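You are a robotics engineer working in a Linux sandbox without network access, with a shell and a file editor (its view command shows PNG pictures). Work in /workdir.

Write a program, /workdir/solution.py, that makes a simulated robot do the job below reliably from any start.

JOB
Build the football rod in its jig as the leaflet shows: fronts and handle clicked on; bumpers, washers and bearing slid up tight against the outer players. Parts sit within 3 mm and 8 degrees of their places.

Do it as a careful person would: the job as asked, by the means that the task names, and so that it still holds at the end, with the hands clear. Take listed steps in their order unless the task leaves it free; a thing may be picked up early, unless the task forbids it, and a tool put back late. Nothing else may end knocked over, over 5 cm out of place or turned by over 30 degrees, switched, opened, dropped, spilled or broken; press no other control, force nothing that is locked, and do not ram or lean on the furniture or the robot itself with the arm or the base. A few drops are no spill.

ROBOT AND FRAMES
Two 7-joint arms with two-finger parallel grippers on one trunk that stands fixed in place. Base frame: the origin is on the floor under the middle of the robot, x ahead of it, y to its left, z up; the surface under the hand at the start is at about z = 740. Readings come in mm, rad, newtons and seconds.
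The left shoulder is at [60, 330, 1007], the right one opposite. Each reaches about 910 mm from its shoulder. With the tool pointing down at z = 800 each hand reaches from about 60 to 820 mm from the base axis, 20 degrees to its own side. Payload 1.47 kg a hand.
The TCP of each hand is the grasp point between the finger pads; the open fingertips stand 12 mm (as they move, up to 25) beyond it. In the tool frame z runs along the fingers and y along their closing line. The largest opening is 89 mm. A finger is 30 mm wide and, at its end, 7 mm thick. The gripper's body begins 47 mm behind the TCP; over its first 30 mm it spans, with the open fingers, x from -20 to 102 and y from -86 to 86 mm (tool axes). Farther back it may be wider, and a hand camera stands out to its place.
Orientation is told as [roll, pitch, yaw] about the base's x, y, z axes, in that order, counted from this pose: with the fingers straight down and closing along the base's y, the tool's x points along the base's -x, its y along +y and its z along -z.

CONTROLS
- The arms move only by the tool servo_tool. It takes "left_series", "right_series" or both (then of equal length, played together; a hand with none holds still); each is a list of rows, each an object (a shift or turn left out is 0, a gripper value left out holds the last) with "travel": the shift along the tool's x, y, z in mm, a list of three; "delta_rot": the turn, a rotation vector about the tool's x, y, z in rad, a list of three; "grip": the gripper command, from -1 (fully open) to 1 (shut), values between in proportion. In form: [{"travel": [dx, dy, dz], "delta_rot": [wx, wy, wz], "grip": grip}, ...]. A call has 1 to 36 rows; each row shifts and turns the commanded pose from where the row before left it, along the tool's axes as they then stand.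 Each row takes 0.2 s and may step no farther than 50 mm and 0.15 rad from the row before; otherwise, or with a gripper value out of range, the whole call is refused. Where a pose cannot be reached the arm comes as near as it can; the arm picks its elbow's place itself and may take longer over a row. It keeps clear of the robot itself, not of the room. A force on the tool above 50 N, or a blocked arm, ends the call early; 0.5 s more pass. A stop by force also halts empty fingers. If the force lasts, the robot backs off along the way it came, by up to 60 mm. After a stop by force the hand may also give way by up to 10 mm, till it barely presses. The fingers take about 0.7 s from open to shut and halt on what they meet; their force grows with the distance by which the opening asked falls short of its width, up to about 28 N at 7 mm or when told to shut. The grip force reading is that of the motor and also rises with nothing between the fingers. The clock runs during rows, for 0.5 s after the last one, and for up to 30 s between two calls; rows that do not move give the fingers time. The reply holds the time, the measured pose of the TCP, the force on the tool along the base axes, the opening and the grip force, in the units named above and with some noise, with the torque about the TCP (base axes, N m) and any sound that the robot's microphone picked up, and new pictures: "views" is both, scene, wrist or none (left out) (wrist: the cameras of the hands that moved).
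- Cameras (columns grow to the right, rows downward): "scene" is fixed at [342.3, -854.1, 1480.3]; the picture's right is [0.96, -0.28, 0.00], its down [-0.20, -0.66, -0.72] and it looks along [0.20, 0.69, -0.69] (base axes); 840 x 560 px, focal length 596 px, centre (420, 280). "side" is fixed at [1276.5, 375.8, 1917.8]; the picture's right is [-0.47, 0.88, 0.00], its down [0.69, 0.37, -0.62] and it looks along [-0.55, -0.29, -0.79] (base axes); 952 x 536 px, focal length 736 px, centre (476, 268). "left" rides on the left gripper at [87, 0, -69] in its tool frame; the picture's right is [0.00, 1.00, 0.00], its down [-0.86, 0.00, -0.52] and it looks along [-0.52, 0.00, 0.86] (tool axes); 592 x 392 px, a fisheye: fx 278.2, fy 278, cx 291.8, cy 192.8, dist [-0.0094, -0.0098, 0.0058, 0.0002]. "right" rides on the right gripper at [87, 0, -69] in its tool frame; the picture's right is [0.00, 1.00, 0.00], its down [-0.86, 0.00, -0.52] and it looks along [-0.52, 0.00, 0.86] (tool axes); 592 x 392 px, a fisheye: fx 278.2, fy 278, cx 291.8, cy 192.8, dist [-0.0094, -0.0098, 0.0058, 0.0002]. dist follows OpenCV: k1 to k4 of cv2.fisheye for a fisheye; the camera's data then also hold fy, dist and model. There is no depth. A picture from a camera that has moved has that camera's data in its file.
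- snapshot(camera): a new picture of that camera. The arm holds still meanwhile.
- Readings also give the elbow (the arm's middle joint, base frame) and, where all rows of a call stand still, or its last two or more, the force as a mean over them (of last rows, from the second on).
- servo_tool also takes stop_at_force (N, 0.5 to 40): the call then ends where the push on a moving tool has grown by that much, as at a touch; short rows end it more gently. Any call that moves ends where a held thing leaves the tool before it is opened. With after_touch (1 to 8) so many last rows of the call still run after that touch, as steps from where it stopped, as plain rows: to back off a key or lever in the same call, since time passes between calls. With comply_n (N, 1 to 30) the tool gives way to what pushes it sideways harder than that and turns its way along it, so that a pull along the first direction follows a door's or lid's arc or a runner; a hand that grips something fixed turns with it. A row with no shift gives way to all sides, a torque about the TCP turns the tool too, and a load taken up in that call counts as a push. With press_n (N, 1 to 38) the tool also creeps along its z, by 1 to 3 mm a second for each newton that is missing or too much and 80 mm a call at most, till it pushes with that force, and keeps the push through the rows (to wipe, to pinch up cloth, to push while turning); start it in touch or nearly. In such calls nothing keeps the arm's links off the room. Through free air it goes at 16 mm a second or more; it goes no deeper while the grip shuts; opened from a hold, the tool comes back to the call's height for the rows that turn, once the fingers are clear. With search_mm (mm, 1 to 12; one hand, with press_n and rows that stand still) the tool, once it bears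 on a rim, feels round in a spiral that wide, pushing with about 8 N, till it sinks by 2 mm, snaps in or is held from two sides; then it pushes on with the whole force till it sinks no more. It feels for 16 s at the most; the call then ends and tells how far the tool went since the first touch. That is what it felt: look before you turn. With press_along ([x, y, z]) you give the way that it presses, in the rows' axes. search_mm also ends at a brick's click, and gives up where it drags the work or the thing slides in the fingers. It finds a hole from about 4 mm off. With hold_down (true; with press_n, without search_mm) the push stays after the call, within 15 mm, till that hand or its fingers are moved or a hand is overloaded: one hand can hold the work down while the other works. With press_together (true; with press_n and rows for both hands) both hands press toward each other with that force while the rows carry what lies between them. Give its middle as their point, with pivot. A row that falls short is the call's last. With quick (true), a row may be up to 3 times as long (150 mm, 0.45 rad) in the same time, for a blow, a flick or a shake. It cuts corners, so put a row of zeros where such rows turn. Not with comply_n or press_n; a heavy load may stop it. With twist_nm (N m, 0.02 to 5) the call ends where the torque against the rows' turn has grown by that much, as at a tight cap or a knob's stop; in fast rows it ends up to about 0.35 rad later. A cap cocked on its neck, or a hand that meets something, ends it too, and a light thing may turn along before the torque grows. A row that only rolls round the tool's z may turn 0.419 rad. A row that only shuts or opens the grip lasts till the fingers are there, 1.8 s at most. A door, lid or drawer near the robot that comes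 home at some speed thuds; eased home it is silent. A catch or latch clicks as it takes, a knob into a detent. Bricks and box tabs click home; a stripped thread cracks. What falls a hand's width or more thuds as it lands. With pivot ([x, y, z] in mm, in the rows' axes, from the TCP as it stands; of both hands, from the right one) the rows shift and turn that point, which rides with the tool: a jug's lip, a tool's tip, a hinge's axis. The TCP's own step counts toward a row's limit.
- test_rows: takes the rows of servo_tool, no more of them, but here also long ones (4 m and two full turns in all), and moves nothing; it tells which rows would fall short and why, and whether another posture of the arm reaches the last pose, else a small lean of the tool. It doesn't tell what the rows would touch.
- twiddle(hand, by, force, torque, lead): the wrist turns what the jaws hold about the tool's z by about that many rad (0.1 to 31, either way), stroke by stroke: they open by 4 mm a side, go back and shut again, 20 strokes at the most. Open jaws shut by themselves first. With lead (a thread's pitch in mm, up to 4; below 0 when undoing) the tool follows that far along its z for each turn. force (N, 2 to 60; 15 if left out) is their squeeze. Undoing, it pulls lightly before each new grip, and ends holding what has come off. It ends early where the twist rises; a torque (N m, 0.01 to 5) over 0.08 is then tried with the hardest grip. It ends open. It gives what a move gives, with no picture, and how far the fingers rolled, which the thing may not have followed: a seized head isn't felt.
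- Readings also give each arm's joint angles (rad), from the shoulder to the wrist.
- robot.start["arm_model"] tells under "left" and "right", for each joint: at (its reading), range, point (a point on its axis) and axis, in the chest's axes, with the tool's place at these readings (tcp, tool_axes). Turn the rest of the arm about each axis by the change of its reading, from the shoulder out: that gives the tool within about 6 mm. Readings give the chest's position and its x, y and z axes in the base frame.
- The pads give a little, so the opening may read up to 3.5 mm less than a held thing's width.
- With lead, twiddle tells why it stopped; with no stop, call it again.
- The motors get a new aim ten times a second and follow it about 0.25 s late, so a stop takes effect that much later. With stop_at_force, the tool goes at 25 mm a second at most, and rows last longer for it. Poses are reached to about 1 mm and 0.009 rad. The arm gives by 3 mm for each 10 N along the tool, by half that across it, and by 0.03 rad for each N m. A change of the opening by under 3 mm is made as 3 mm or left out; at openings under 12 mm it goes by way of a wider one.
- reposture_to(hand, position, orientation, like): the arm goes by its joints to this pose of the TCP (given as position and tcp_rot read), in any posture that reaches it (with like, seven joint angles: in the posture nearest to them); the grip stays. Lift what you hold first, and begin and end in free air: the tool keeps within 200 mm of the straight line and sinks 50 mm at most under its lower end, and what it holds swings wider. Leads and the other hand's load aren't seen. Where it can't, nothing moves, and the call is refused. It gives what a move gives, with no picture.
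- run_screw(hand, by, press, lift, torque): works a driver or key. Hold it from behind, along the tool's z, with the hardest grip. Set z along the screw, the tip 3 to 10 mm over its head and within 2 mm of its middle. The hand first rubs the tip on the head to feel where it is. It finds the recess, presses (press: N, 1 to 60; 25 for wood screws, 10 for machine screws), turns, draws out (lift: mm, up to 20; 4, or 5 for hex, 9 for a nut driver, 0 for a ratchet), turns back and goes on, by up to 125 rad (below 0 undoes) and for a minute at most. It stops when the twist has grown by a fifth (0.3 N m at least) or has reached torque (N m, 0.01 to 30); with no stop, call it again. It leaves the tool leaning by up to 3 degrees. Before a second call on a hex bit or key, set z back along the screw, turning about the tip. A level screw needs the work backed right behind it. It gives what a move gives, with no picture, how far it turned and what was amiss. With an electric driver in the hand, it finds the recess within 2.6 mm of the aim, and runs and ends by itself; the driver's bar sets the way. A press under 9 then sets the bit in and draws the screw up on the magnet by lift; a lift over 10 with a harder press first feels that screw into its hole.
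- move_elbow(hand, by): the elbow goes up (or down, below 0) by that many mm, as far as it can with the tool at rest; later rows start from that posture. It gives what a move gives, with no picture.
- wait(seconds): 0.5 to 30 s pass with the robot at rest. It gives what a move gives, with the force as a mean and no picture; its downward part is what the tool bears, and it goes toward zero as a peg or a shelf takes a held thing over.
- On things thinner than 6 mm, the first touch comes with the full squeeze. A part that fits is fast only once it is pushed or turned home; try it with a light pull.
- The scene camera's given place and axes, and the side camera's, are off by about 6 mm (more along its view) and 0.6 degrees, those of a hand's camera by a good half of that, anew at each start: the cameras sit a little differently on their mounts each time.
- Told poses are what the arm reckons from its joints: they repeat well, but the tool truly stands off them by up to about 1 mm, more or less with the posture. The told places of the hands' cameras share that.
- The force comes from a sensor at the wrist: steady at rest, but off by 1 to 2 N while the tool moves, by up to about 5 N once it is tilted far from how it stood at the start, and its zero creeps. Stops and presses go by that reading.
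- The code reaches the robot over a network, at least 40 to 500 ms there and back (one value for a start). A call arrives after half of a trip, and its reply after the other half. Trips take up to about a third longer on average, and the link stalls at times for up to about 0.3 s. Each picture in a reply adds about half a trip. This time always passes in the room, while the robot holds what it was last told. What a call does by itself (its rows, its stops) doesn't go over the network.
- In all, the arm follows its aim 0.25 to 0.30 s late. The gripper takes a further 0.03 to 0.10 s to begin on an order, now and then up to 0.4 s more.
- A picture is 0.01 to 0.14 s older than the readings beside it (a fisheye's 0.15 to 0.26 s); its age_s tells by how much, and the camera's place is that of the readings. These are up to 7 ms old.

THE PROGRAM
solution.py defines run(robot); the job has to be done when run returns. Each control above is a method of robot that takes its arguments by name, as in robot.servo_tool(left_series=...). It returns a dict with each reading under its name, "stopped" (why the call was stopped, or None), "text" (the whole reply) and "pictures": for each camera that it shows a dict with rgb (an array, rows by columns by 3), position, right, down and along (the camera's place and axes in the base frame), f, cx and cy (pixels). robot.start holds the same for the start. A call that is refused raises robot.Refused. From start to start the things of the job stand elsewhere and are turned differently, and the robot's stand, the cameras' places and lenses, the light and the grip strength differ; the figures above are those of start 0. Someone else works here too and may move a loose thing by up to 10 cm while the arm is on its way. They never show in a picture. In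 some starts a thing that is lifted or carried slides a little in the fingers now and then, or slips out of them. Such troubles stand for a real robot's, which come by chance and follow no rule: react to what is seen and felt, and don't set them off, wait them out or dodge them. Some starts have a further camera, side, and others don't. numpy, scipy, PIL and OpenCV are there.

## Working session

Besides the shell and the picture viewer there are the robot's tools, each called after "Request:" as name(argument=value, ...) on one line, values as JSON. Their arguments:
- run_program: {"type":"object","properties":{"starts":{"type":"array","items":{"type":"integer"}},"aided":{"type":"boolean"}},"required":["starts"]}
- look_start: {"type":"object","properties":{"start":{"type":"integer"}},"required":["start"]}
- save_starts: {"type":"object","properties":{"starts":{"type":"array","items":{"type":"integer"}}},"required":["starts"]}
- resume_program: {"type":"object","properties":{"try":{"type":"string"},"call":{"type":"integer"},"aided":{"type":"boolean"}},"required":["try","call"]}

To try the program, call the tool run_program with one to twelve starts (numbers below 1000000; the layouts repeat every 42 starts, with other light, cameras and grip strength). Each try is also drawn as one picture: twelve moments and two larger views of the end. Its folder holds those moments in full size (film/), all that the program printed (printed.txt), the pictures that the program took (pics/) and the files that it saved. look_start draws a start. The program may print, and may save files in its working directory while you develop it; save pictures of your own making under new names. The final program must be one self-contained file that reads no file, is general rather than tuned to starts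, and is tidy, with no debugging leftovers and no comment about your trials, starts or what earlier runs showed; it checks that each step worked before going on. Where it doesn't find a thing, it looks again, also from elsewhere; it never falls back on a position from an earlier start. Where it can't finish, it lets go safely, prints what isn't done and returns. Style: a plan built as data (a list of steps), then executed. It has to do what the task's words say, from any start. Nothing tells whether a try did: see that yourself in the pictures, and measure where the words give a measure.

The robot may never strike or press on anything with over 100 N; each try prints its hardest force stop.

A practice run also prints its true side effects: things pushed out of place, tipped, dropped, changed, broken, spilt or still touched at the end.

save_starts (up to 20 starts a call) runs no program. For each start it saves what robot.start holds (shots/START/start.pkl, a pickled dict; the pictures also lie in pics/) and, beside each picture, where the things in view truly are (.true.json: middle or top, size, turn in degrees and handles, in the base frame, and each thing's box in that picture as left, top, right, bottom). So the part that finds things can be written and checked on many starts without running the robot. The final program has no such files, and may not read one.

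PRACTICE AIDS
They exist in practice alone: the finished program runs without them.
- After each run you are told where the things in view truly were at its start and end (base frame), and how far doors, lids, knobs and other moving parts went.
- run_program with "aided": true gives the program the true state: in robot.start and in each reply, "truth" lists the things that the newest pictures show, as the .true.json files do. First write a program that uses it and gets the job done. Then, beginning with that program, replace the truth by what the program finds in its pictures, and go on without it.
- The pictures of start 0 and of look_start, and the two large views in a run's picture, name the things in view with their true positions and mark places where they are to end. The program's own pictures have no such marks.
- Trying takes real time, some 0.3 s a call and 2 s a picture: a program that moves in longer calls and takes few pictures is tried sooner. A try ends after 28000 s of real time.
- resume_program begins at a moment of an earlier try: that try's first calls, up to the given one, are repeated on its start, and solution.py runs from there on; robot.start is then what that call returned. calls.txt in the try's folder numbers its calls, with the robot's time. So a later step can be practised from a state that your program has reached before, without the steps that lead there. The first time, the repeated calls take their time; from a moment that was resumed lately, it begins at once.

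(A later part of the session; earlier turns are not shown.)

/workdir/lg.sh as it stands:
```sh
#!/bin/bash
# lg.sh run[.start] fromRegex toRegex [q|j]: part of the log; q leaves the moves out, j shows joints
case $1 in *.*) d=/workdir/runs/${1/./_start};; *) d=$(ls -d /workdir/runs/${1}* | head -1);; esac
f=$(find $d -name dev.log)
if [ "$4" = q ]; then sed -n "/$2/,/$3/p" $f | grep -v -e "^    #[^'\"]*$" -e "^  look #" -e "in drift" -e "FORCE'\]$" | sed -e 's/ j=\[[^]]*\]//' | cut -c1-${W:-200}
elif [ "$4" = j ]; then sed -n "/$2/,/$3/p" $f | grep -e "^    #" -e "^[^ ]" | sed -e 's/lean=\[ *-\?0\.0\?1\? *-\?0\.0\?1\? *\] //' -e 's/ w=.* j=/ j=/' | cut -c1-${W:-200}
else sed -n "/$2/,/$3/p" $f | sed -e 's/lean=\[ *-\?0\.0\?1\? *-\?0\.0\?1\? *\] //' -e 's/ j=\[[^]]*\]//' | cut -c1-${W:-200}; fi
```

Request:
run_program(starts=[10,11,13,15,17,18,19,2], aided=true)

```text
start 10: the program ran to its end; ended at 1990 s after 1002 calls; force stops 0; side effects: none; picture: runs/027_start10/film.png
truly, at the start (base frame, mm): player back middle [643.0, -372.0, 747.0], turned 150.0 degrees; player back middle [560.0, -366.0, 747.0], turned 2.0 degrees; player back middle [346.0, -409.0, 747.0], turned 70.0 degrees; football rod middle [728.0, -36.0, 772.0], turned 178.0 degrees; rod washer middle [644.0, 156.0, 764.0], turned -179.0 degrees; rod bumper middle [645.0, 106.0, 763.0], turned -179.0 degrees; rod bumper middle [646.0, 41.0, 763.0], turned -179.0 degrees; rod washer middle [647.0, -9.0, 764.0], turned -179.0 degrees; rod bearing middle [648.0, -64.0, 767.0], turned -179.0 degrees; player front middle [538.0, 257.0, 747.0], turned 91.0 degrees; player front middle [561.0, 389.0, 747.0], turned -2.0 degrees; player front middle [434.0, 471.0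, 747.0], turned -97.0 degrees; rod handle middle [650.0, -179.0, 764.0], turned -179.0 degrees; fittings rack middle [647.0, -34.0, 749.0], turned -89.0 degrees; rod rest middle [728.0, -36.0, 756.0], turned -92.0 degrees
truly, at the end (base frame, mm): player back middle [532.0, -14.0, 789.0], turned -90.0 degrees; player back middle [532.0, 171.0, 789.0], turned -90.0 degrees; player back middle [532.0, -199.0, 789.0], turned -90.0 degrees; football rod middle [546.0, -124.0, 796.0], turned 0.0 degrees; rod washer middle [546.0, -240.0, 795.0], turned -180.0 degrees; rod bumper middle [546.0, 202.0, 795.0], turned -180.0 degrees; rod bumper middle [682.0, -172.0, 754.0], turned 0.0 degrees; rod washer middle [546.0, 217.0, 795.0], turned 1.0 degrees; rod bearing middle [546.0, -259.0, 795.0], turned -1.0 degrees; player front middle [532.0, 171.0, 803.0], turned -90.0 degrees; player front middle [532.0, -14.0, 803.0], turned -90.0 degrees; player front middle [532.0, -199.0, 803.0], turned -90.0 degrees; rod handle middle [625.0, -353.0, 756.0], turned -179.0 degrees
truly, parts that move: air scrubber filter door turns from 0 (shut) to 110 (open) degrees: 0 at the start, 0 to 0 on the way, 0 at the end
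#136 the fingers met something beside the front
#220 the front slipped out of the fingers
#257 the bumper slipped out of the fingers
#373 a bumper is nowhere to be seen
#460 a bumper is nowhere to be seen
#569 a bumper is nowhere to be seen
#612 GAVE UP slide the right bumper on
#630 the washer slipped out of the fingers
#707 the washer slipped out of the fingers
#763 the bearing slipped out of the fingers
#927 the fingers met something beside the handle
#934 the fingers met something beside the handle
#941 the fingers met something beside the handle
#948 the fingers met something beside the handle
#955 the fingers met something beside the handle
#962 the fingers met something beside the handle
#969 the fingers met something beside the handle
#977 the fingers met something beside the handle
#984 the fingers met something beside the handle
#999 the handle slipped out of the fingers
#1002 click the handle on; see that the right side is still tight; see that

start 11: the program ran to its end; ended at 1205 s after 625 calls; force stops 0; side effects: none; picture: runs/027_start11/film.png
truly, at the start (base frame, mm): player back middle [444.0, -352.0, 747.0], turned -140.0 degrees; player back middle [647.0, -390.0, 747.0], turned 131.0 degrees; player back middle [338.0, -140.0, 747.0], turned 46.0 degrees; football rod middle [724.0, -17.0, 772.0], turned -179.0 degrees; rod washer middle [655.0, 163.0, 764.0], turned -178.0 degrees; rod bumper middle [656.0, 113.0, 763.0], turned -178.0 degrees; rod bumper middle [658.0, 48.0, 763.0], turned -178.0 degrees; rod washer middle [659.0, -2.0, 764.0], turned -178.0 degrees; rod bearing middle [661.0, -57.0, 767.0], turned -178.0 degrees; player front middle [722.0, 274.0, 747.0], turned 94.0 degrees; player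 front middle [510.0, 367.0, 747.0], turned -134.0 degrees; player front middle [647.0, 419.0, 747.0], turned 69.0 degrees; rod handle middle [664.0, -172.0, 764.0], turned -178.0 degrees; fittings rack middle [659.0, -27.0, 749.0], turned -88.0 degrees
truly, at the end (base frame, mm): player back middle [532.0, 36.0, 789.0], turned -90.0 degrees; player back middle [532.0, -149.0, 789.0], turned -90.0 degrees; player back middle [532.0, 221.0, 789.0], turned -90.0 degrees; football rod middle [546.0, -74.0, 796.0], turned 180.0 degrees; rod washer middle [546.0, -194.0, 795.0], turned -180.0 degrees; rod bumper middle [546.0, 251.0, 795.0], turned 0.0 degrees; rod bumper middle [546.0, -179.0, 795.0], turned -180.0 degrees; rod washer middle [545.0, 266.0, 795.0], turned 180.0 degrees; rod bearing middle [546.0, -212.0, 795.0], turned -180.0 degrees; player front middle [532.0, 221.0, 803.0], turned -90.0 degrees; player front middle [532.0, -150.0, 803.0], turned -89.0 degrees; player front middle [532.0, 35.0, 803.0], turned -90.0 degrees; rod handle middle [547.0, -439.0, 795.0], turned 0.0 degrees
truly, parts that move: air scrubber filter door turns from 0 (shut) to 110 (open) degrees: 0 at the start, 0 to 0 on the way, 0 at the end
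#223 the bumper slipped out of the fingers
#318 the bumper does not go over the rod's end
#327 the bumper is not where it was
#342 the bumper slipped out of the fingers
#403 the washer slipped out of the fingers
#472 the washer slipped out of the fingers
#540 the bearing slipped out of the fingers
#583 the handle slipped out of the fingers
#625 The football rod is built.

start 13: the program ran to its end; ended at 2180 s after 945 calls; force stops 0; side effects: fb bearing on the floor; picture: runs/027_start13/film.png
truly, at the start (base frame, mm): player back middle [459.0, -147.0, 747.0], turned -119.0 degrees; player back middle [659.0, -264.0, 747.0], turned 178.0 degrees; player back middle [576.0, -271.0, 747.0], turned -23.0 degrees; football rod middle [790.0, 100.0, 772.0], turned 179.0 degrees; rod washer middle [698.0, 219.0, 764.0], turned -178.0 degrees; rod bumper middle [699.0, 169.0, 763.0], turned -178.0 degrees; rod bumper middle [701.0, 104.0, 763.0], turned -178.0 degrees; rod washer middle [702.0, 54.0, 764.0], turned -178.0 degrees; rod bearing middle [704.0, -1.0, 767.0], turned -178.0 degrees; player front middle [613.0, 488.0, 747.0], turned 105.0 degrees; player front middle [643.0, 580.0, 747.0], turned -118.0 degrees; player front middle [556.0, 382.0, 747.0], turned 57.0 degrees; rod handle middle [707.0, -116.0, 764.0], turned -178.0 degrees; fittings rack middle [702.0, 29.0, 749.0], turned -88.0 degrees
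truly, at the end (base frame, mm): player back middle [582.0, 270.0, 789.0], turned -90.0 degrees; player back middle [582.0, -100.0, 789.0], turned -90.0 degrees; player back middle [582.0, 85.0, 789.0], turned -90.0 degrees; football rod middle [596.0, -24.0, 796.0], turned 0.0 degrees; rod washer middle [596.0, 317.0, 795.0], turned 180.0 degrees; rod bumper middle [596.0, -130.0, 795.0], turned 0.0 degrees; rod bumper middle [596.0, 301.0, 795.0], turned 180.0 degrees; rod washer middle [596.0, -145.0, 795.0], turned 0.0 degrees; rod bearing middle [363.0, -673.0, 19.0], turned -164.0 degrees; player front middle [582.0, 270.0, 803.0], turned -90.0 degrees; player front middle [582.0, 85.0, 803.0], turned -89.0 degrees; player front middle [582.0, -100.0, 803.0], turned -89.0 degrees; rod handle middle [597.0, -389.0, 795.0], turned 180.0 degrees
truly, parts that move: air scrubber filter door turns from 0 (shut) to 110 (open) degrees: 0 at the start, 0 to 0 on the way, 0 at the end
#226 the bumper slipped out of the fingers
#331 the washer slipped out of the fingers
#385 the fingers shut on 36 mm, not on the washer
#427 the washer slipped out of the fingers
#503 the bearing slipped out of the fingers
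#515 the bearing slipped out of the fingers
#521 no bearing can be taken hold of
#527 no bearing can be taken hold of
#533 no bearing can be taken hold of
#539 no bearing can be taken hold of
#545 no bearing can be taken hold of
#551 no bearing can be taken hold of
#557 no bearing can be taken hold of
#563 no bearing can be taken hold of
#578 the handle slipped out of the fingers
#810 a bearing is nowhere to be seen
#942 GAVE UP see that the right side is still tight
#945 see that the right side is still tight; see that the left side is stil

start 15: the program ran to its end; ended at 2952 s after 1188 calls; force stops 0; side effects: none; picture: runs/027_start15/film.png
truly, at the start (base frame, mm): player back middle [516.0, -200.0, 747.0], turned -99.0 degrees; player back middle [433.0, -342.0, 747.0], turned -14.0 degrees; player back middle [583.0, -360.0, 747.0], turned 104.0 degrees; football rod middle [787.0, 43.0, 772.0], turned 178.0 degrees; rod washer middle [712.0, 240.0, 764.0], turned 178.0 degrees; rod bumper middle [710.0, 190.0, 763.0], turned 178.0 degrees; rod bumper middle [708.0, 125.0, 763.0], turned 178.0 degrees; rod washer middle [706.0, 75.0, 764.0], turned 178.0 degrees; rod bearing middle [705.0, 20.0, 767.0], turned 178.0 degrees; player front middle [719.0, 546.0, 747.0], turned 47.0 degrees; player front middle [378.0, 360.0, 747.0], turned -53.0 degrees; player front middle [668.0, 386.0, 747.0], turned 25.0 degrees; rod handle middle [701.0, -95.0, 764.0], turned 178.0 degrees; fittings rack middle [704.0, 50.0, 749.0], turned -92.0 degrees
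truly, at the end (base frame, mm): player back middle [581.0, 271.0, 789.0], turned -90.0 degrees; player back middle [582.0, 86.0, 789.0], turned -90.0 degrees; player back middle [583.0, -100.0, 789.0], turned -90.0 degrees; football rod middle [596.0, -24.0, 796.0], turned 0.0 degrees; rod washer middle [595.0, 315.0, 795.0], turned -180.0 degrees; rod bumper middle [595.0, 301.0, 795.0], turned -180.0 degrees; rod bumper middle [596.0, -129.0, 795.0], turned -180.0 degrees; rod washer middle [597.0, -144.0, 795.0], turned 0.0 degrees; rod bearing middle [597.0, -163.0, 795.0], turned 0.0 degrees; player front middle [581.0, 271.0, 803.0], turned -91.0 degrees; player front middle [583.0, -100.0, 803.0], turned -89.0 degrees; player front middle [582.0, 85.0, 803.0], turned -89.0 degrees; rod handle middle [597.0, -389.0, 795.0], turned 0.0 degrees
truly, parts that move: air scrubber filter door turns from 0 (shut) to 110 (open) degrees: 0 at the start, 0 to 0 on the way, 0 at the end
#209 the front slipped out of the fingers
#255 the bumper slipped out of the fingers
#360 the washer slipped out of the fingers
#406 the washer slipped out of the fingers
#418 the washer slipped out of the fingers
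#431 the washer slipped out of the fingers
#489 the bearing slipped out of the fingers
#672 a bearing is nowhere to be seen
#806 GAVE UP slide the bearing on
#823 the handle slipped out of the fingers
#1007 a bearing is nowhere to be seen
#1170 a bearing is nowhere to be seen
#1185 GAVE UP see that the right side is still tight
#1188 see that the right side is still tight; see that the left side is stil

start 17: the program ran to its end; ended at 2003 s after 895 calls; force stops 0; side effects: fb washer on the floor; picture: runs/027_start17/film.png
truly, at the start (base frame, mm): player back middle [403.0, -158.0, 747.0], turned 46.0 degrees; player back middle [485.0, -330.0, 747.0], turned -81.0 degrees; player back middle [559.0, -512.0, 747.0], turned -46.0 degrees; football rod middle [733.0, -65.0, 772.0], turned -179.0 degrees; rod washer middle [673.0, 65.0, 764.0], turned 179.0 degrees; rod bumper middle [672.0, 15.0, 763.0], turned 179.0 degrees; rod bumper middle [670.0, -50.0, 763.0], turned 179.0 degrees; rod washer middle [669.0, -100.0, 764.0], turned 179.0 degrees; rod bearing middle [668.0, -155.0, 767.0], turned 179.0 degrees; player front middle [370.0, 184.0, 747.0], turned 21.0 degrees; player front middle [564.0, 381.0, 747.0], turned 12.0 degrees; player front middle [639.0, 245.0, 747.0], turned 12.0 degrees; rod handle middle [665.0, -270.0, 764.0], turned 179.0 degrees
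truly, at the end (base frame, mm): player back middle [532.0, 171.0, 789.0], turned -90.0 degrees; player back middle [532.0, -14.0, 789.0], turned -90.0 degrees; player back middle [533.0, -199.0, 789.0], turned -90.0 degrees; football rod middle [546.0, -124.0, 796.0], turned 180.0 degrees; rod washer middle [1421.0, -1155.0, 16.0], turned -40.0 degrees; rod bumper middle [545.0, 200.0, 795.0], turned -180.0 degrees; rod bumper middle [547.0, -229.0, 795.0], turned 180.0 degrees; rod washer middle [545.0, 216.0, 795.0], turned 0.0 degrees; rod bearing middle [547.0, -259.0, 795.0], turned 180.0 degrees; player front middle [533.0, -199.0, 803.0], turned -90.0 degrees; player front middle [532.0, -14.0, 803.0], turned -90.0 degrees; player front middle [532.0, 171.0, 803.0], turned -90.0 degrees; rod handle middle [548.0, -489.0, 795.0], turned 1.0 degrees
truly, parts that move: air scrubber filter door turns from 0 (shut) to 110 (open) degrees: 0 at the start, 0 to 0 on the way, 0 at the end
#190 the front is not where it was
#231 the bumper slipped out of the fingers
#326 the washer slipped out of the fingers
#522 a washer is nowhere to be seen
#682 a washer is nowhere to be seen
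#688 GAVE UP slide the right washer on
#704 the bearing slipped out of the fingers
#847 the handle slipped out of the fingers
#895 The football rod is built.

start 18: the program ran to its end; ended at 1239 s after 654 calls; force stops 0; side effects: none; picture: runs/027_start18/film.png
truly, at the start (base frame, mm): player back middle [467.0, -114.0, 747.0], turned 28.0 degrees; player back middle [611.0, -223.0, 747.0], turned -145.0 degrees; player back middle [618.0, -347.0, 747.0], turned 90.0 degrees; football rod middle [790.0, 54.0, 772.0], turned -179.0 degrees; rod washer middle [709.0, 210.0, 764.0], turned -178.0 degrees; rod bumper middle [711.0, 160.0, 763.0], turned -178.0 degrees; rod bumper middle [713.0, 95.0, 763.0], turned -178.0 degrees; rod washer middle [716.0, 45.0, 764.0], turned -178.0 degrees; rod bearing middle [718.0, -10.0, 767.0], turned -178.0 degrees; player front middle [493.0, 421.0, 747.0], turned -133.0 degrees; player front middle [760.0, 501.0, 747.0], turned 67.0 degrees; player front middle [361.0, 508.0, 747.0], turned 127.0 degrees; rod handle middle [723.0, -124.0, 764.0], turned -178.0 degrees
truly, at the end (base frame, mm): player back middle [582.0, 85.0, 789.0], turned -90.0 degrees; player back middle [581.0, 270.0, 789.0], turned -90.0 degrees; player back middle [582.0, -100.0, 789.0], turned -90.0 degrees; football rod middle [596.0, -25.0, 796.0], turned 180.0 degrees; rod washer middle [595.0, 314.0, 795.0], turned 180.0 degrees; rod bumper middle [596.0, -130.0, 795.0], turned -180.0 degrees; rod bumper middle [595.0, 299.0, 795.0], turned 179.0 degrees; rod washer middle [596.0, -144.0, 795.0], turned -179.0 degrees; rod bearing middle [596.0, -163.0, 796.0], turned -179.0 degrees; player front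 middle [582.0, -100.0, 803.0], turned -90.0 degrees; player front middle [581.0, 270.0, 803.0], turned -90.0 degrees; player front middle [582.0, 85.0, 803.0], turned -89.0 degrees; rod handle middle [596.0, -390.0, 795.0], turned 0.0 degrees
#224 the bumper slipped out of the fingers
#333 the washer slipped out of the fingers
#380 the washer slipped out of the fingers
#432 the bearing slipped out of the fingers
#504 the bearing is not on the rod
#594 the handle slipped out of the fingers
#654 The football rod is built.

start 19: the program ran to its end; ended at 1859 s after 895 calls; force stops 0; side effects: none; picture: runs/027_start19/film.png
truly, at the start (base frame, mm): player back middle [679.0, -364.0, 747.0], turned -95.0 degrees; player back middle [680.0, -454.0, 747.0], turned 120.0 degrees; player back middle [535.0, -430.0, 747.0], turned 64.0 degrees; football rod middle [796.0, -40.0, 772.0], turned 180.0 degrees; rod washer middle [688.0, 152.0, 764.0], turned -178.0 degrees; rod bumper middle [689.0, 102.0, 763.0], turned -178.0 degrees; rod bumper middle [692.0, 37.0, 763.0], turned -178.0 degrees; rod washer middle [693.0, -13.0, 764.0], turned -178.0 degrees; rod bearing middle [696.0, -68.0, 767.0], turned -178.0 degrees; player front middle [537.0, 259.0, 747.0], turned 72.0 degrees; player front middle [511.0, 371.0, 747.0], turned -101.0 degrees; player front middle [674.0, 290.0, 747.0], turned 18.0 degrees; rod handle middle [699.0, -183.0, 764.0], turned -178.0 degrees; fittings rack middle [693.0, -38.0, 749.0], turned -88.0 degrees
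truly, at the end (base frame, mm): player back middle [582.0, 170.0, 789.0], turned -90.0 degrees; player back middle [582.0, -15.0, 789.0], turned -90.0 degrees; player back middle [582.0, -200.0, 789.0], turned -90.0 degrees; football rod middle [596.0, -125.0, 796.0], turned 180.0 degrees; rod washer middle [596.0, 214.0, 795.0], turned -180.0 degrees; rod bumper middle [596.0, 199.0, 795.0], turned -180.0 degrees; rod bumper middle [596.0, -230.0, 795.0], turned 3.0 degrees; rod washer middle [404.0, -8.0, 742.0], turned 2.0 degrees; rod bearing middle [596.0, -259.0, 795.0], turned 1.0 degrees; player front middle [582.0, 170.0, 803.0], turned -90.0 degrees; player front middle [582.0, -200.0, 803.0], turned -90.0 degrees; player front middle [582.0, -15.0, 803.0], turned -89.0 degrees; rod handle middle [596.0, -490.0, 795.0], turned 180.0 degrees
#56 the back slipped out of the fingers
#254 the bumper slipped out of the fingers
#340 the washer slipped out of the fingers
#381 the washer slipped out of the fingers
#445 no washer can be taken hold of
#529 no washer can be taken hold of
#588 the fingers shut on 0 mm, not on the washer
#670 no washer can be taken hold of
#705 GAVE UP slide the right washer on
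#727 the bearing slipped out of the fingers
#828 the handle slipped out of the fingers
#895 The football rod is built.

start 2: the program ran to its end; ended at 1346 s after 650 calls; force stops 0; side effects: none; picture: runs/027_start2/film.png
truly, at the start (base frame, mm): player back middle [630.0, -250.0, 747.0], turned -142.0 degrees; player back middle [315.0, -155.0, 747.0], turned -111.0 degrees; player back middle [479.0, -384.0, 747.0], turned 122.0 degrees; football rod middle [730.0, 62.0, 772.0], turned -179.0 degrees; rod washer middle [657.0, 299.0, 764.0], turned 178.0 degrees; rod bumper middle [655.0, 249.0, 763.0], turned 178.0 degrees; rod bumper middle [653.0, 184.0, 763.0], turned 178.0 degrees; rod washer middle [651.0, 134.0, 764.0], turned 178.0 degrees; rod bearing middle [650.0, 79.0, 767.0], turned 178.0 degrees; player front middle [367.0, 239.0, 747.0], turned -75.0 degrees; player front middle [660.0, 475.0, 747.0], turned -2.0 degrees; player front middle [457.0, 451.0, 747.0], turned 122.0 degrees; rod handle middle [645.0, -36.0, 764.0], turned 178.0 degrees; fittings rack middle [649.0, 109.0, 749.0], turned -92.0 degrees; rod rest middle [729.0, 62.0, 756.0], turned -89.0 degrees
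truly, at the end (base frame, mm): player back middle [532.0, -100.0, 789.0], turned -90.0 degrees; player back middle [532.0, 270.0, 789.0], turned -90.0 degrees; player back middle [532.0, 86.0, 789.0], turned -90.0 degrees; football rod middle [546.0, -25.0, 796.0], turned 180.0 degrees; rod washer middle [546.0, -145.0, 795.0], turned 180.0 degrees; rod bumper middle [546.0, 299.0, 795.0], turned 0.0 degrees; rod bumper middle [546.0, -130.0, 795.0], turned 180.0 degrees; rod washer middle [546.0, 314.0, 795.0], turned 179.0 degrees; rod bearing middle [546.0, -163.0, 795.0], turned 180.0 degrees; player front middle [532.0, 85.0, 803.0], turned -90.0 degrees; player front middle [532.0, 270.0, 803.0], turned -90.0 degrees; player front middle [532.0, -100.0, 803.0], turned -90.0 degrees; rod handle middle [546.0, -390.0, 795.0], turned 180.0 degrees
truly, parts that move: air scrubber filter door turns from 0 (shut) to 110 (open) degrees: 0 at the start, 0 to 0 on the way, 0 at the end
#53 the back slipped out of the fingers
#144 the front slipped out of the fingers
#160 the front slipped out of the fingers
#266 the bumper slipped out of the fingers
#335 the bumper slipped out of the fingers
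#384 the washer slipped out of the fingers
#452 the washer slipped out of the fingers
#519 the bearing slipped out of the fingers
#594 the handle slipped out of the fingers
#650 The football rod is built.
```

```bash
cd /workdir && F='plan_grasp\|fit rack\|fit rest\|in drift\|fit rod'; echo == 13; W=180 ./lg.sh 027.13 "STEP 17" "STEP 18" q | grep -v "$F" | head -24; echo == 17;  W=180 ./lg.sh 027.17 "STEP 16" "STEP 17" | grep -B4 -A3 FAULT;  echo == 15; W=180 ./lg.sh 027.15 "STEP 17" "STEP 18" q | grep -v "$F" | head -20
```

```text
== 13
STEP 17 slide the bearing on after call 490 t=888 cpu=89
  fit bearing in refit a=0.92/122 d=[-1.2 -0.2  0. ] [-0.  -0.  -0.2] at [704.2  -1.  767. ] truth [703.0, -1.0, 767.0] yaw 1.0 tilt 90 err [1.2 0.  0. ]
  fit bearing in refit a=0.93/107 d=[-1.2 -0.1  0. ] [-0.   0.  -0.2] at [704.2  -0.8 767. ] truth [703.0, -1.0, 767.0] yaw 1.0 tilt 90 err [1.2 0.2 0. ]
  FAULT bearing at [705. -78. 814.]
  candidates: [[718.0, -36.0, 757.0], [738.0, 85.0, 756.0], [743.0, 85.0, 756.0]] (3s)
  examine: bearing at [715.  -33.1 767. ] x[ 1.   -0.05  0.05] y[ 0.05  0.13 -0.99] truth [713.0, -33.0, 767.0] yaw -98.0 tilt 9 err [ 2.  -0.1 -0. ] (7s)
slide the bearing on: the bearing slipped out of the fingers
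  fit bearing in refit a=0.85/100 d=[-0.4 -2.2  0. ] [0.  0.  0.8] at [714.7 -35.2 767. ] truth [713.0, -33.0, 767.0] yaw -98.0 tilt 9 err [ 1.7 -2.2  0. ]
  fit bearing in refit a=0.84/99 d=[-0.4 -2.2  0. ] [0.  0.  0.8] at [714.7 -35.3 767. ] truth [713.0, -33.0, 767.0] yaw -98.0 tilt 9 err [ 1.7 -2.3  0. ]
    #509 939s r n=36  p=[777.1 -133.6 821.4] yaw=1.59 lean=[ 0.41 -0.05] w=0.0 g=22.9 F=[-0.2 0.3 -0.6] ['stopped in row 14 (right hand): the held thing left the tool']
  candidates: [[747.0, -56.0, 756.0], [791.0, -133.0, 759.0], [746.0, -54.0, 759.0]] (3s)
  examine: bearing at [752.6 -58.5 760.5] x[0.97 0.07 0.25] y[ 0.25  0.02 -0.97] truth [751.0, -58.0, 761.0] yaw -140.0 tilt 14 err [ 1.6 -0.5 -0.5] (7s)
slide the bearing on: the bearing slipped out of the fingers
  relay: False (11s)
  rake: False
  candidates: [[748.0, -57.0, 756.0], [851.0, -25.0, 764.0], [753.0, 107.0, 757.0]] (3s)
  examine: bearing at [752.4 -58.8 760.6] x[ 0.96 -0.08  0.26] y[ 0.26 -0.   -0.97] truth [751.0, -58.0, 761.0] yaw -140.0 tilt 14 err [ 1.4 -0.8 -0.4] (7s)
slide the bearing on: no bearing can be taken hold of
  relay: False (11s)
  rake: False
  candidates: [[748.0, -58.0, 756.0], [857.0, 121.0, 766.0], [789.0, -128.0, 760.0]] (3s)
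  examine: bearing at [752.5 -58.7 760.3] x[ 0.97 -0.02  0.24] y[ 0.24 -0.   -0.97] truth [751.0, -58.0, 761.0] yaw -140.0 tilt 14 err [ 1.5 -0.7 -0.7] (7s)
slide the bearing on: no bearing can be taken hold of
  relay: False (11s)
== 17
    #367 692s r n=1  p=[678.1 118.4 767.2] yaw=0.26 lean=[ 0.07 -0.26] w=31.2 g=27.9 F=[-1.7 -1.8 2.5] 
    #368 701s r n=36  p=[359.0 14.7 793.8] yaw=0.26 lean=[ 0.07 -0.26] w=31.2 g=28.2 F=[-0.7 -0.3 -1.1] 
    #369 707s r n=29  p=[364.1 -89.4 780.5] yaw=-1.57 lean=[ 1.31 -0.  ] w=31.2 g=27.9 F=[0.3 -0.5 -0.9] 
    #370 708s r n=2  p=[364.7 -120.3 780.7] yaw=-1.57 lean=[ 1.3  -0.01] w=39.2 g=0.2 F=[0.2 -0.6 -0.8] 
  FAULT washer at [365. -95. 786.]
    #371 711s r n=5  p=[364.6 -120.0 979.0] yaw=-1.57 lean=[ 1.3  -0.01] w=39.2 g=0.1 F=[-0.1 -0.7 -1.1] ['heard: thud']
    #372 swing right p=[367. -95. 980.]
    #373 716s r n=2  p=[366.1 -94.7 915.9] yaw=-3.14 w=60.0 g=0.0 F=[-0.3 -0.4 -0.8] 
== 15
STEP 17 slide the bearing on after call 473 t=954 cpu=108
  fit bearing in refit a=0.82/106 d=[1.4 0.4 0. ] [-0.   0.   0.2] at [703.2  19.7 767. ] truth [705.0, 20.0, 767.0] yaw 178.0 tilt 90 err [-1.8 -0.3  0. ]
  fit bearing in refit a=0.82/106 d=[1.4 0.4 0. ] [-0.   0.   0.2] at [703.3  19.7 767. ] truth [705.0, 20.0, 767.0] yaw 178.0 tilt 90 err [-1.7 -0.3  0. ]
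  FAULT bearing at [ 694. -262.  781.]
  candidates: [[681.0, -248.0, 757.0], [822.0, -117.0, 759.0], [743.0, -171.0, 758.0]] (3s)
  examine: bearing at [ 681.1 -249.   758.6] x[ 0.7  -0.71  0.08] y[0.71 0.7  0.  ] truth [682.0, -249.0, 759.0] yaw -45.0 tilt 90 err [-0.9 -0.  -0.4] (6s)
slide the bearing on: the bearing slipped out of the fingers
  fit bearing in refit a=0.73/126 d=[-0.1  0.4 -0.1] [ 0.  -0.  -0.2] at [ 681.  -248.7  758.5] truth [682.0, -249.0, 759.0] yaw -45.0 tilt 90 err [-1.   0.3 -0.5]
  fit bearing in refit a=0.71/126 d=[-0.1  0.3 -0.1] [ 0.  -0.  -0.3] at [ 681.  -248.7  758.5] truth [682.0, -249.0, 759.0] yaw -45.0 tilt 90 err [-1.   0.3 -0.5]
  look_at_load: [0.73 0.69 0.85] in tool [ 0.2 -0.5 16.4] bearing at [ 592.9 -432.7  795.3] x[ 1.   -0.01 -0.  ] y[0.01 1.   0.01] truth [594.0, -434.0, 796.0] yaw 0.0 tilt 90 err 
  candidates: [[739.0, 2.0, 763.0], [528.0, -121.0, 762.0], [720.0, -276.0, 761.0]] (3s)
  examine: False (6s)
  examine: False (6s)
  examine: False (6s)
  candidates: [[763.0, -183.0, 755.0], [520.0, -124.0, 758.0], [760.0, -186.0, 765.0]] (3s)
  examine: False (4s)
  candidates: [] (3s)
  candidates: [[771.0, -189.0, 755.0], [664.0, -66.0, 757.0]] (3s)
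  examine: False (6s)
  candidates: [[641.0, -52.0, 758.0], [519.0, -115.0, 762.0], [676.0, 51.0, 758.0]] (2s)
```

```bash
cd /workdir && ls && wc -l src/*.py && cat lg.sh && cat mkdev.py
```

```text
ba.py
devlog.py
dv.py
dv2.py
e1.py
e2.py
e3.py
ed.py
fake.py
kin.py
lg.sh
lib0.py
m1.py
m10.py
m11.py
m12.py
m13.py
m14.py
m15.py
m16.py
m17.py
m18.py
m19.py
m2.py
m20.py
m21.py
m22.py
m23.py
m24.py
m25.py
m26.py
m27.py
m28.py
m29.py
m3.py
m30.py
m31.py
m32.py
m33.py
m34.py
m35.py
m36.py
m37.py
m38.py
m39.py
m4.py
m40.py
m41.py
m42.py
m43.py
m44.py
m45.py
m46.py
m47.py
m48.py
m49.py
m5.py
m50.py
m51.py
m52.py
m52b.py
m53.py
m54.py
m6.py
m7.py
m8.py
m9.py
mk.sh
mkdev.py
mont.py
pics
runs
rv.py
sb.py
shots
solution.py
src
st.py
start0
t1.py
t2.py
t3.py
t4.py
t5.py
t6.py
t7.py
tc.py
tmp
x_drop.py
x_fault.py
x_rod.py
   171 src/10_geometry.py
   118 src/15_things.py
   292 src/20_vision.py
   230 src/30_hands.py
   423 src/40_bench.py
   317 src/50_grasps.py
   445 src/60_steps.py
    71 src/70_plan.py
  2067 total
#!/bin/bash
# lg.sh run[.start] fromRegex toRegex [q|j]: part of the log; q leaves the moves out, j shows joints
case $1 in *.*) d=/workdir/runs/${1/./_start};; *) d=$(ls -d /workdir/runs/${1}* | head -1);; esac
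f=$(find $d -name dev.log)
if [ "$4" = q ]; then sed -n "/$2/,/$3/p" $f | grep -v -e "^    #[^'\"]*$" -e "^  look #" -e "in drift" -e "FORCE'\]$" | sed -e 's/ j=\[[^]]*\]//' | cut -c1-${W:-200}
elif [ "$4" = j ]; then sed -n "/$2/,/$3/p" $f | grep -e "^    #" -e "^[^ ]" | sed -e 's/lean=\[ *-\?0\.0\?1\? *-\?0\.0\?1\? *\] //' -e 's/ w=.* j=/ j=/' | cut -c1-${W:-200}
else sed -n "/$2/,/$3/p" $f | sed -e 's/lean=\[ *-\?0\.0\?1\? *-\?0\.0\?1\? *\] //' -e 's/ j=\[[^]]*\]//' | cut -c1-${W:-200}; fi
"""mkdev.py [stop=N] [resume=run:step] [extra=file]: builds a logging solution.py"""
import sys,glob,pickle
s=''.join(open(f).read() for f in sorted(glob.glob('/workdir/src/[0-9]*.py')))+open('/workdir/devlog.py').read()
for a in sys.argv[1:]:
    k,v=a.split('=')
    if k=='stop': s+=f'_STOP={v}\n'
    if k=='extra': s+=open(v).read()
    if k=='resume':
        r,i=v.split(':');d=glob.glob('/workdir/runs/'+r.replace('.','_start') if '.' in r else f'/workdir/runs/{r}_*')[0];st=pickle.load(open(glob.glob(d+'/**/dev.pkl',recursive=True)[0],'rb'))['states'][int(i)]
        s+=f'_RESUME=({i},{st!r})\n';print('resume',d,'call',st[0])
open('/workdir/solution.py','w').write(s);compile(s,'s','exec')
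```

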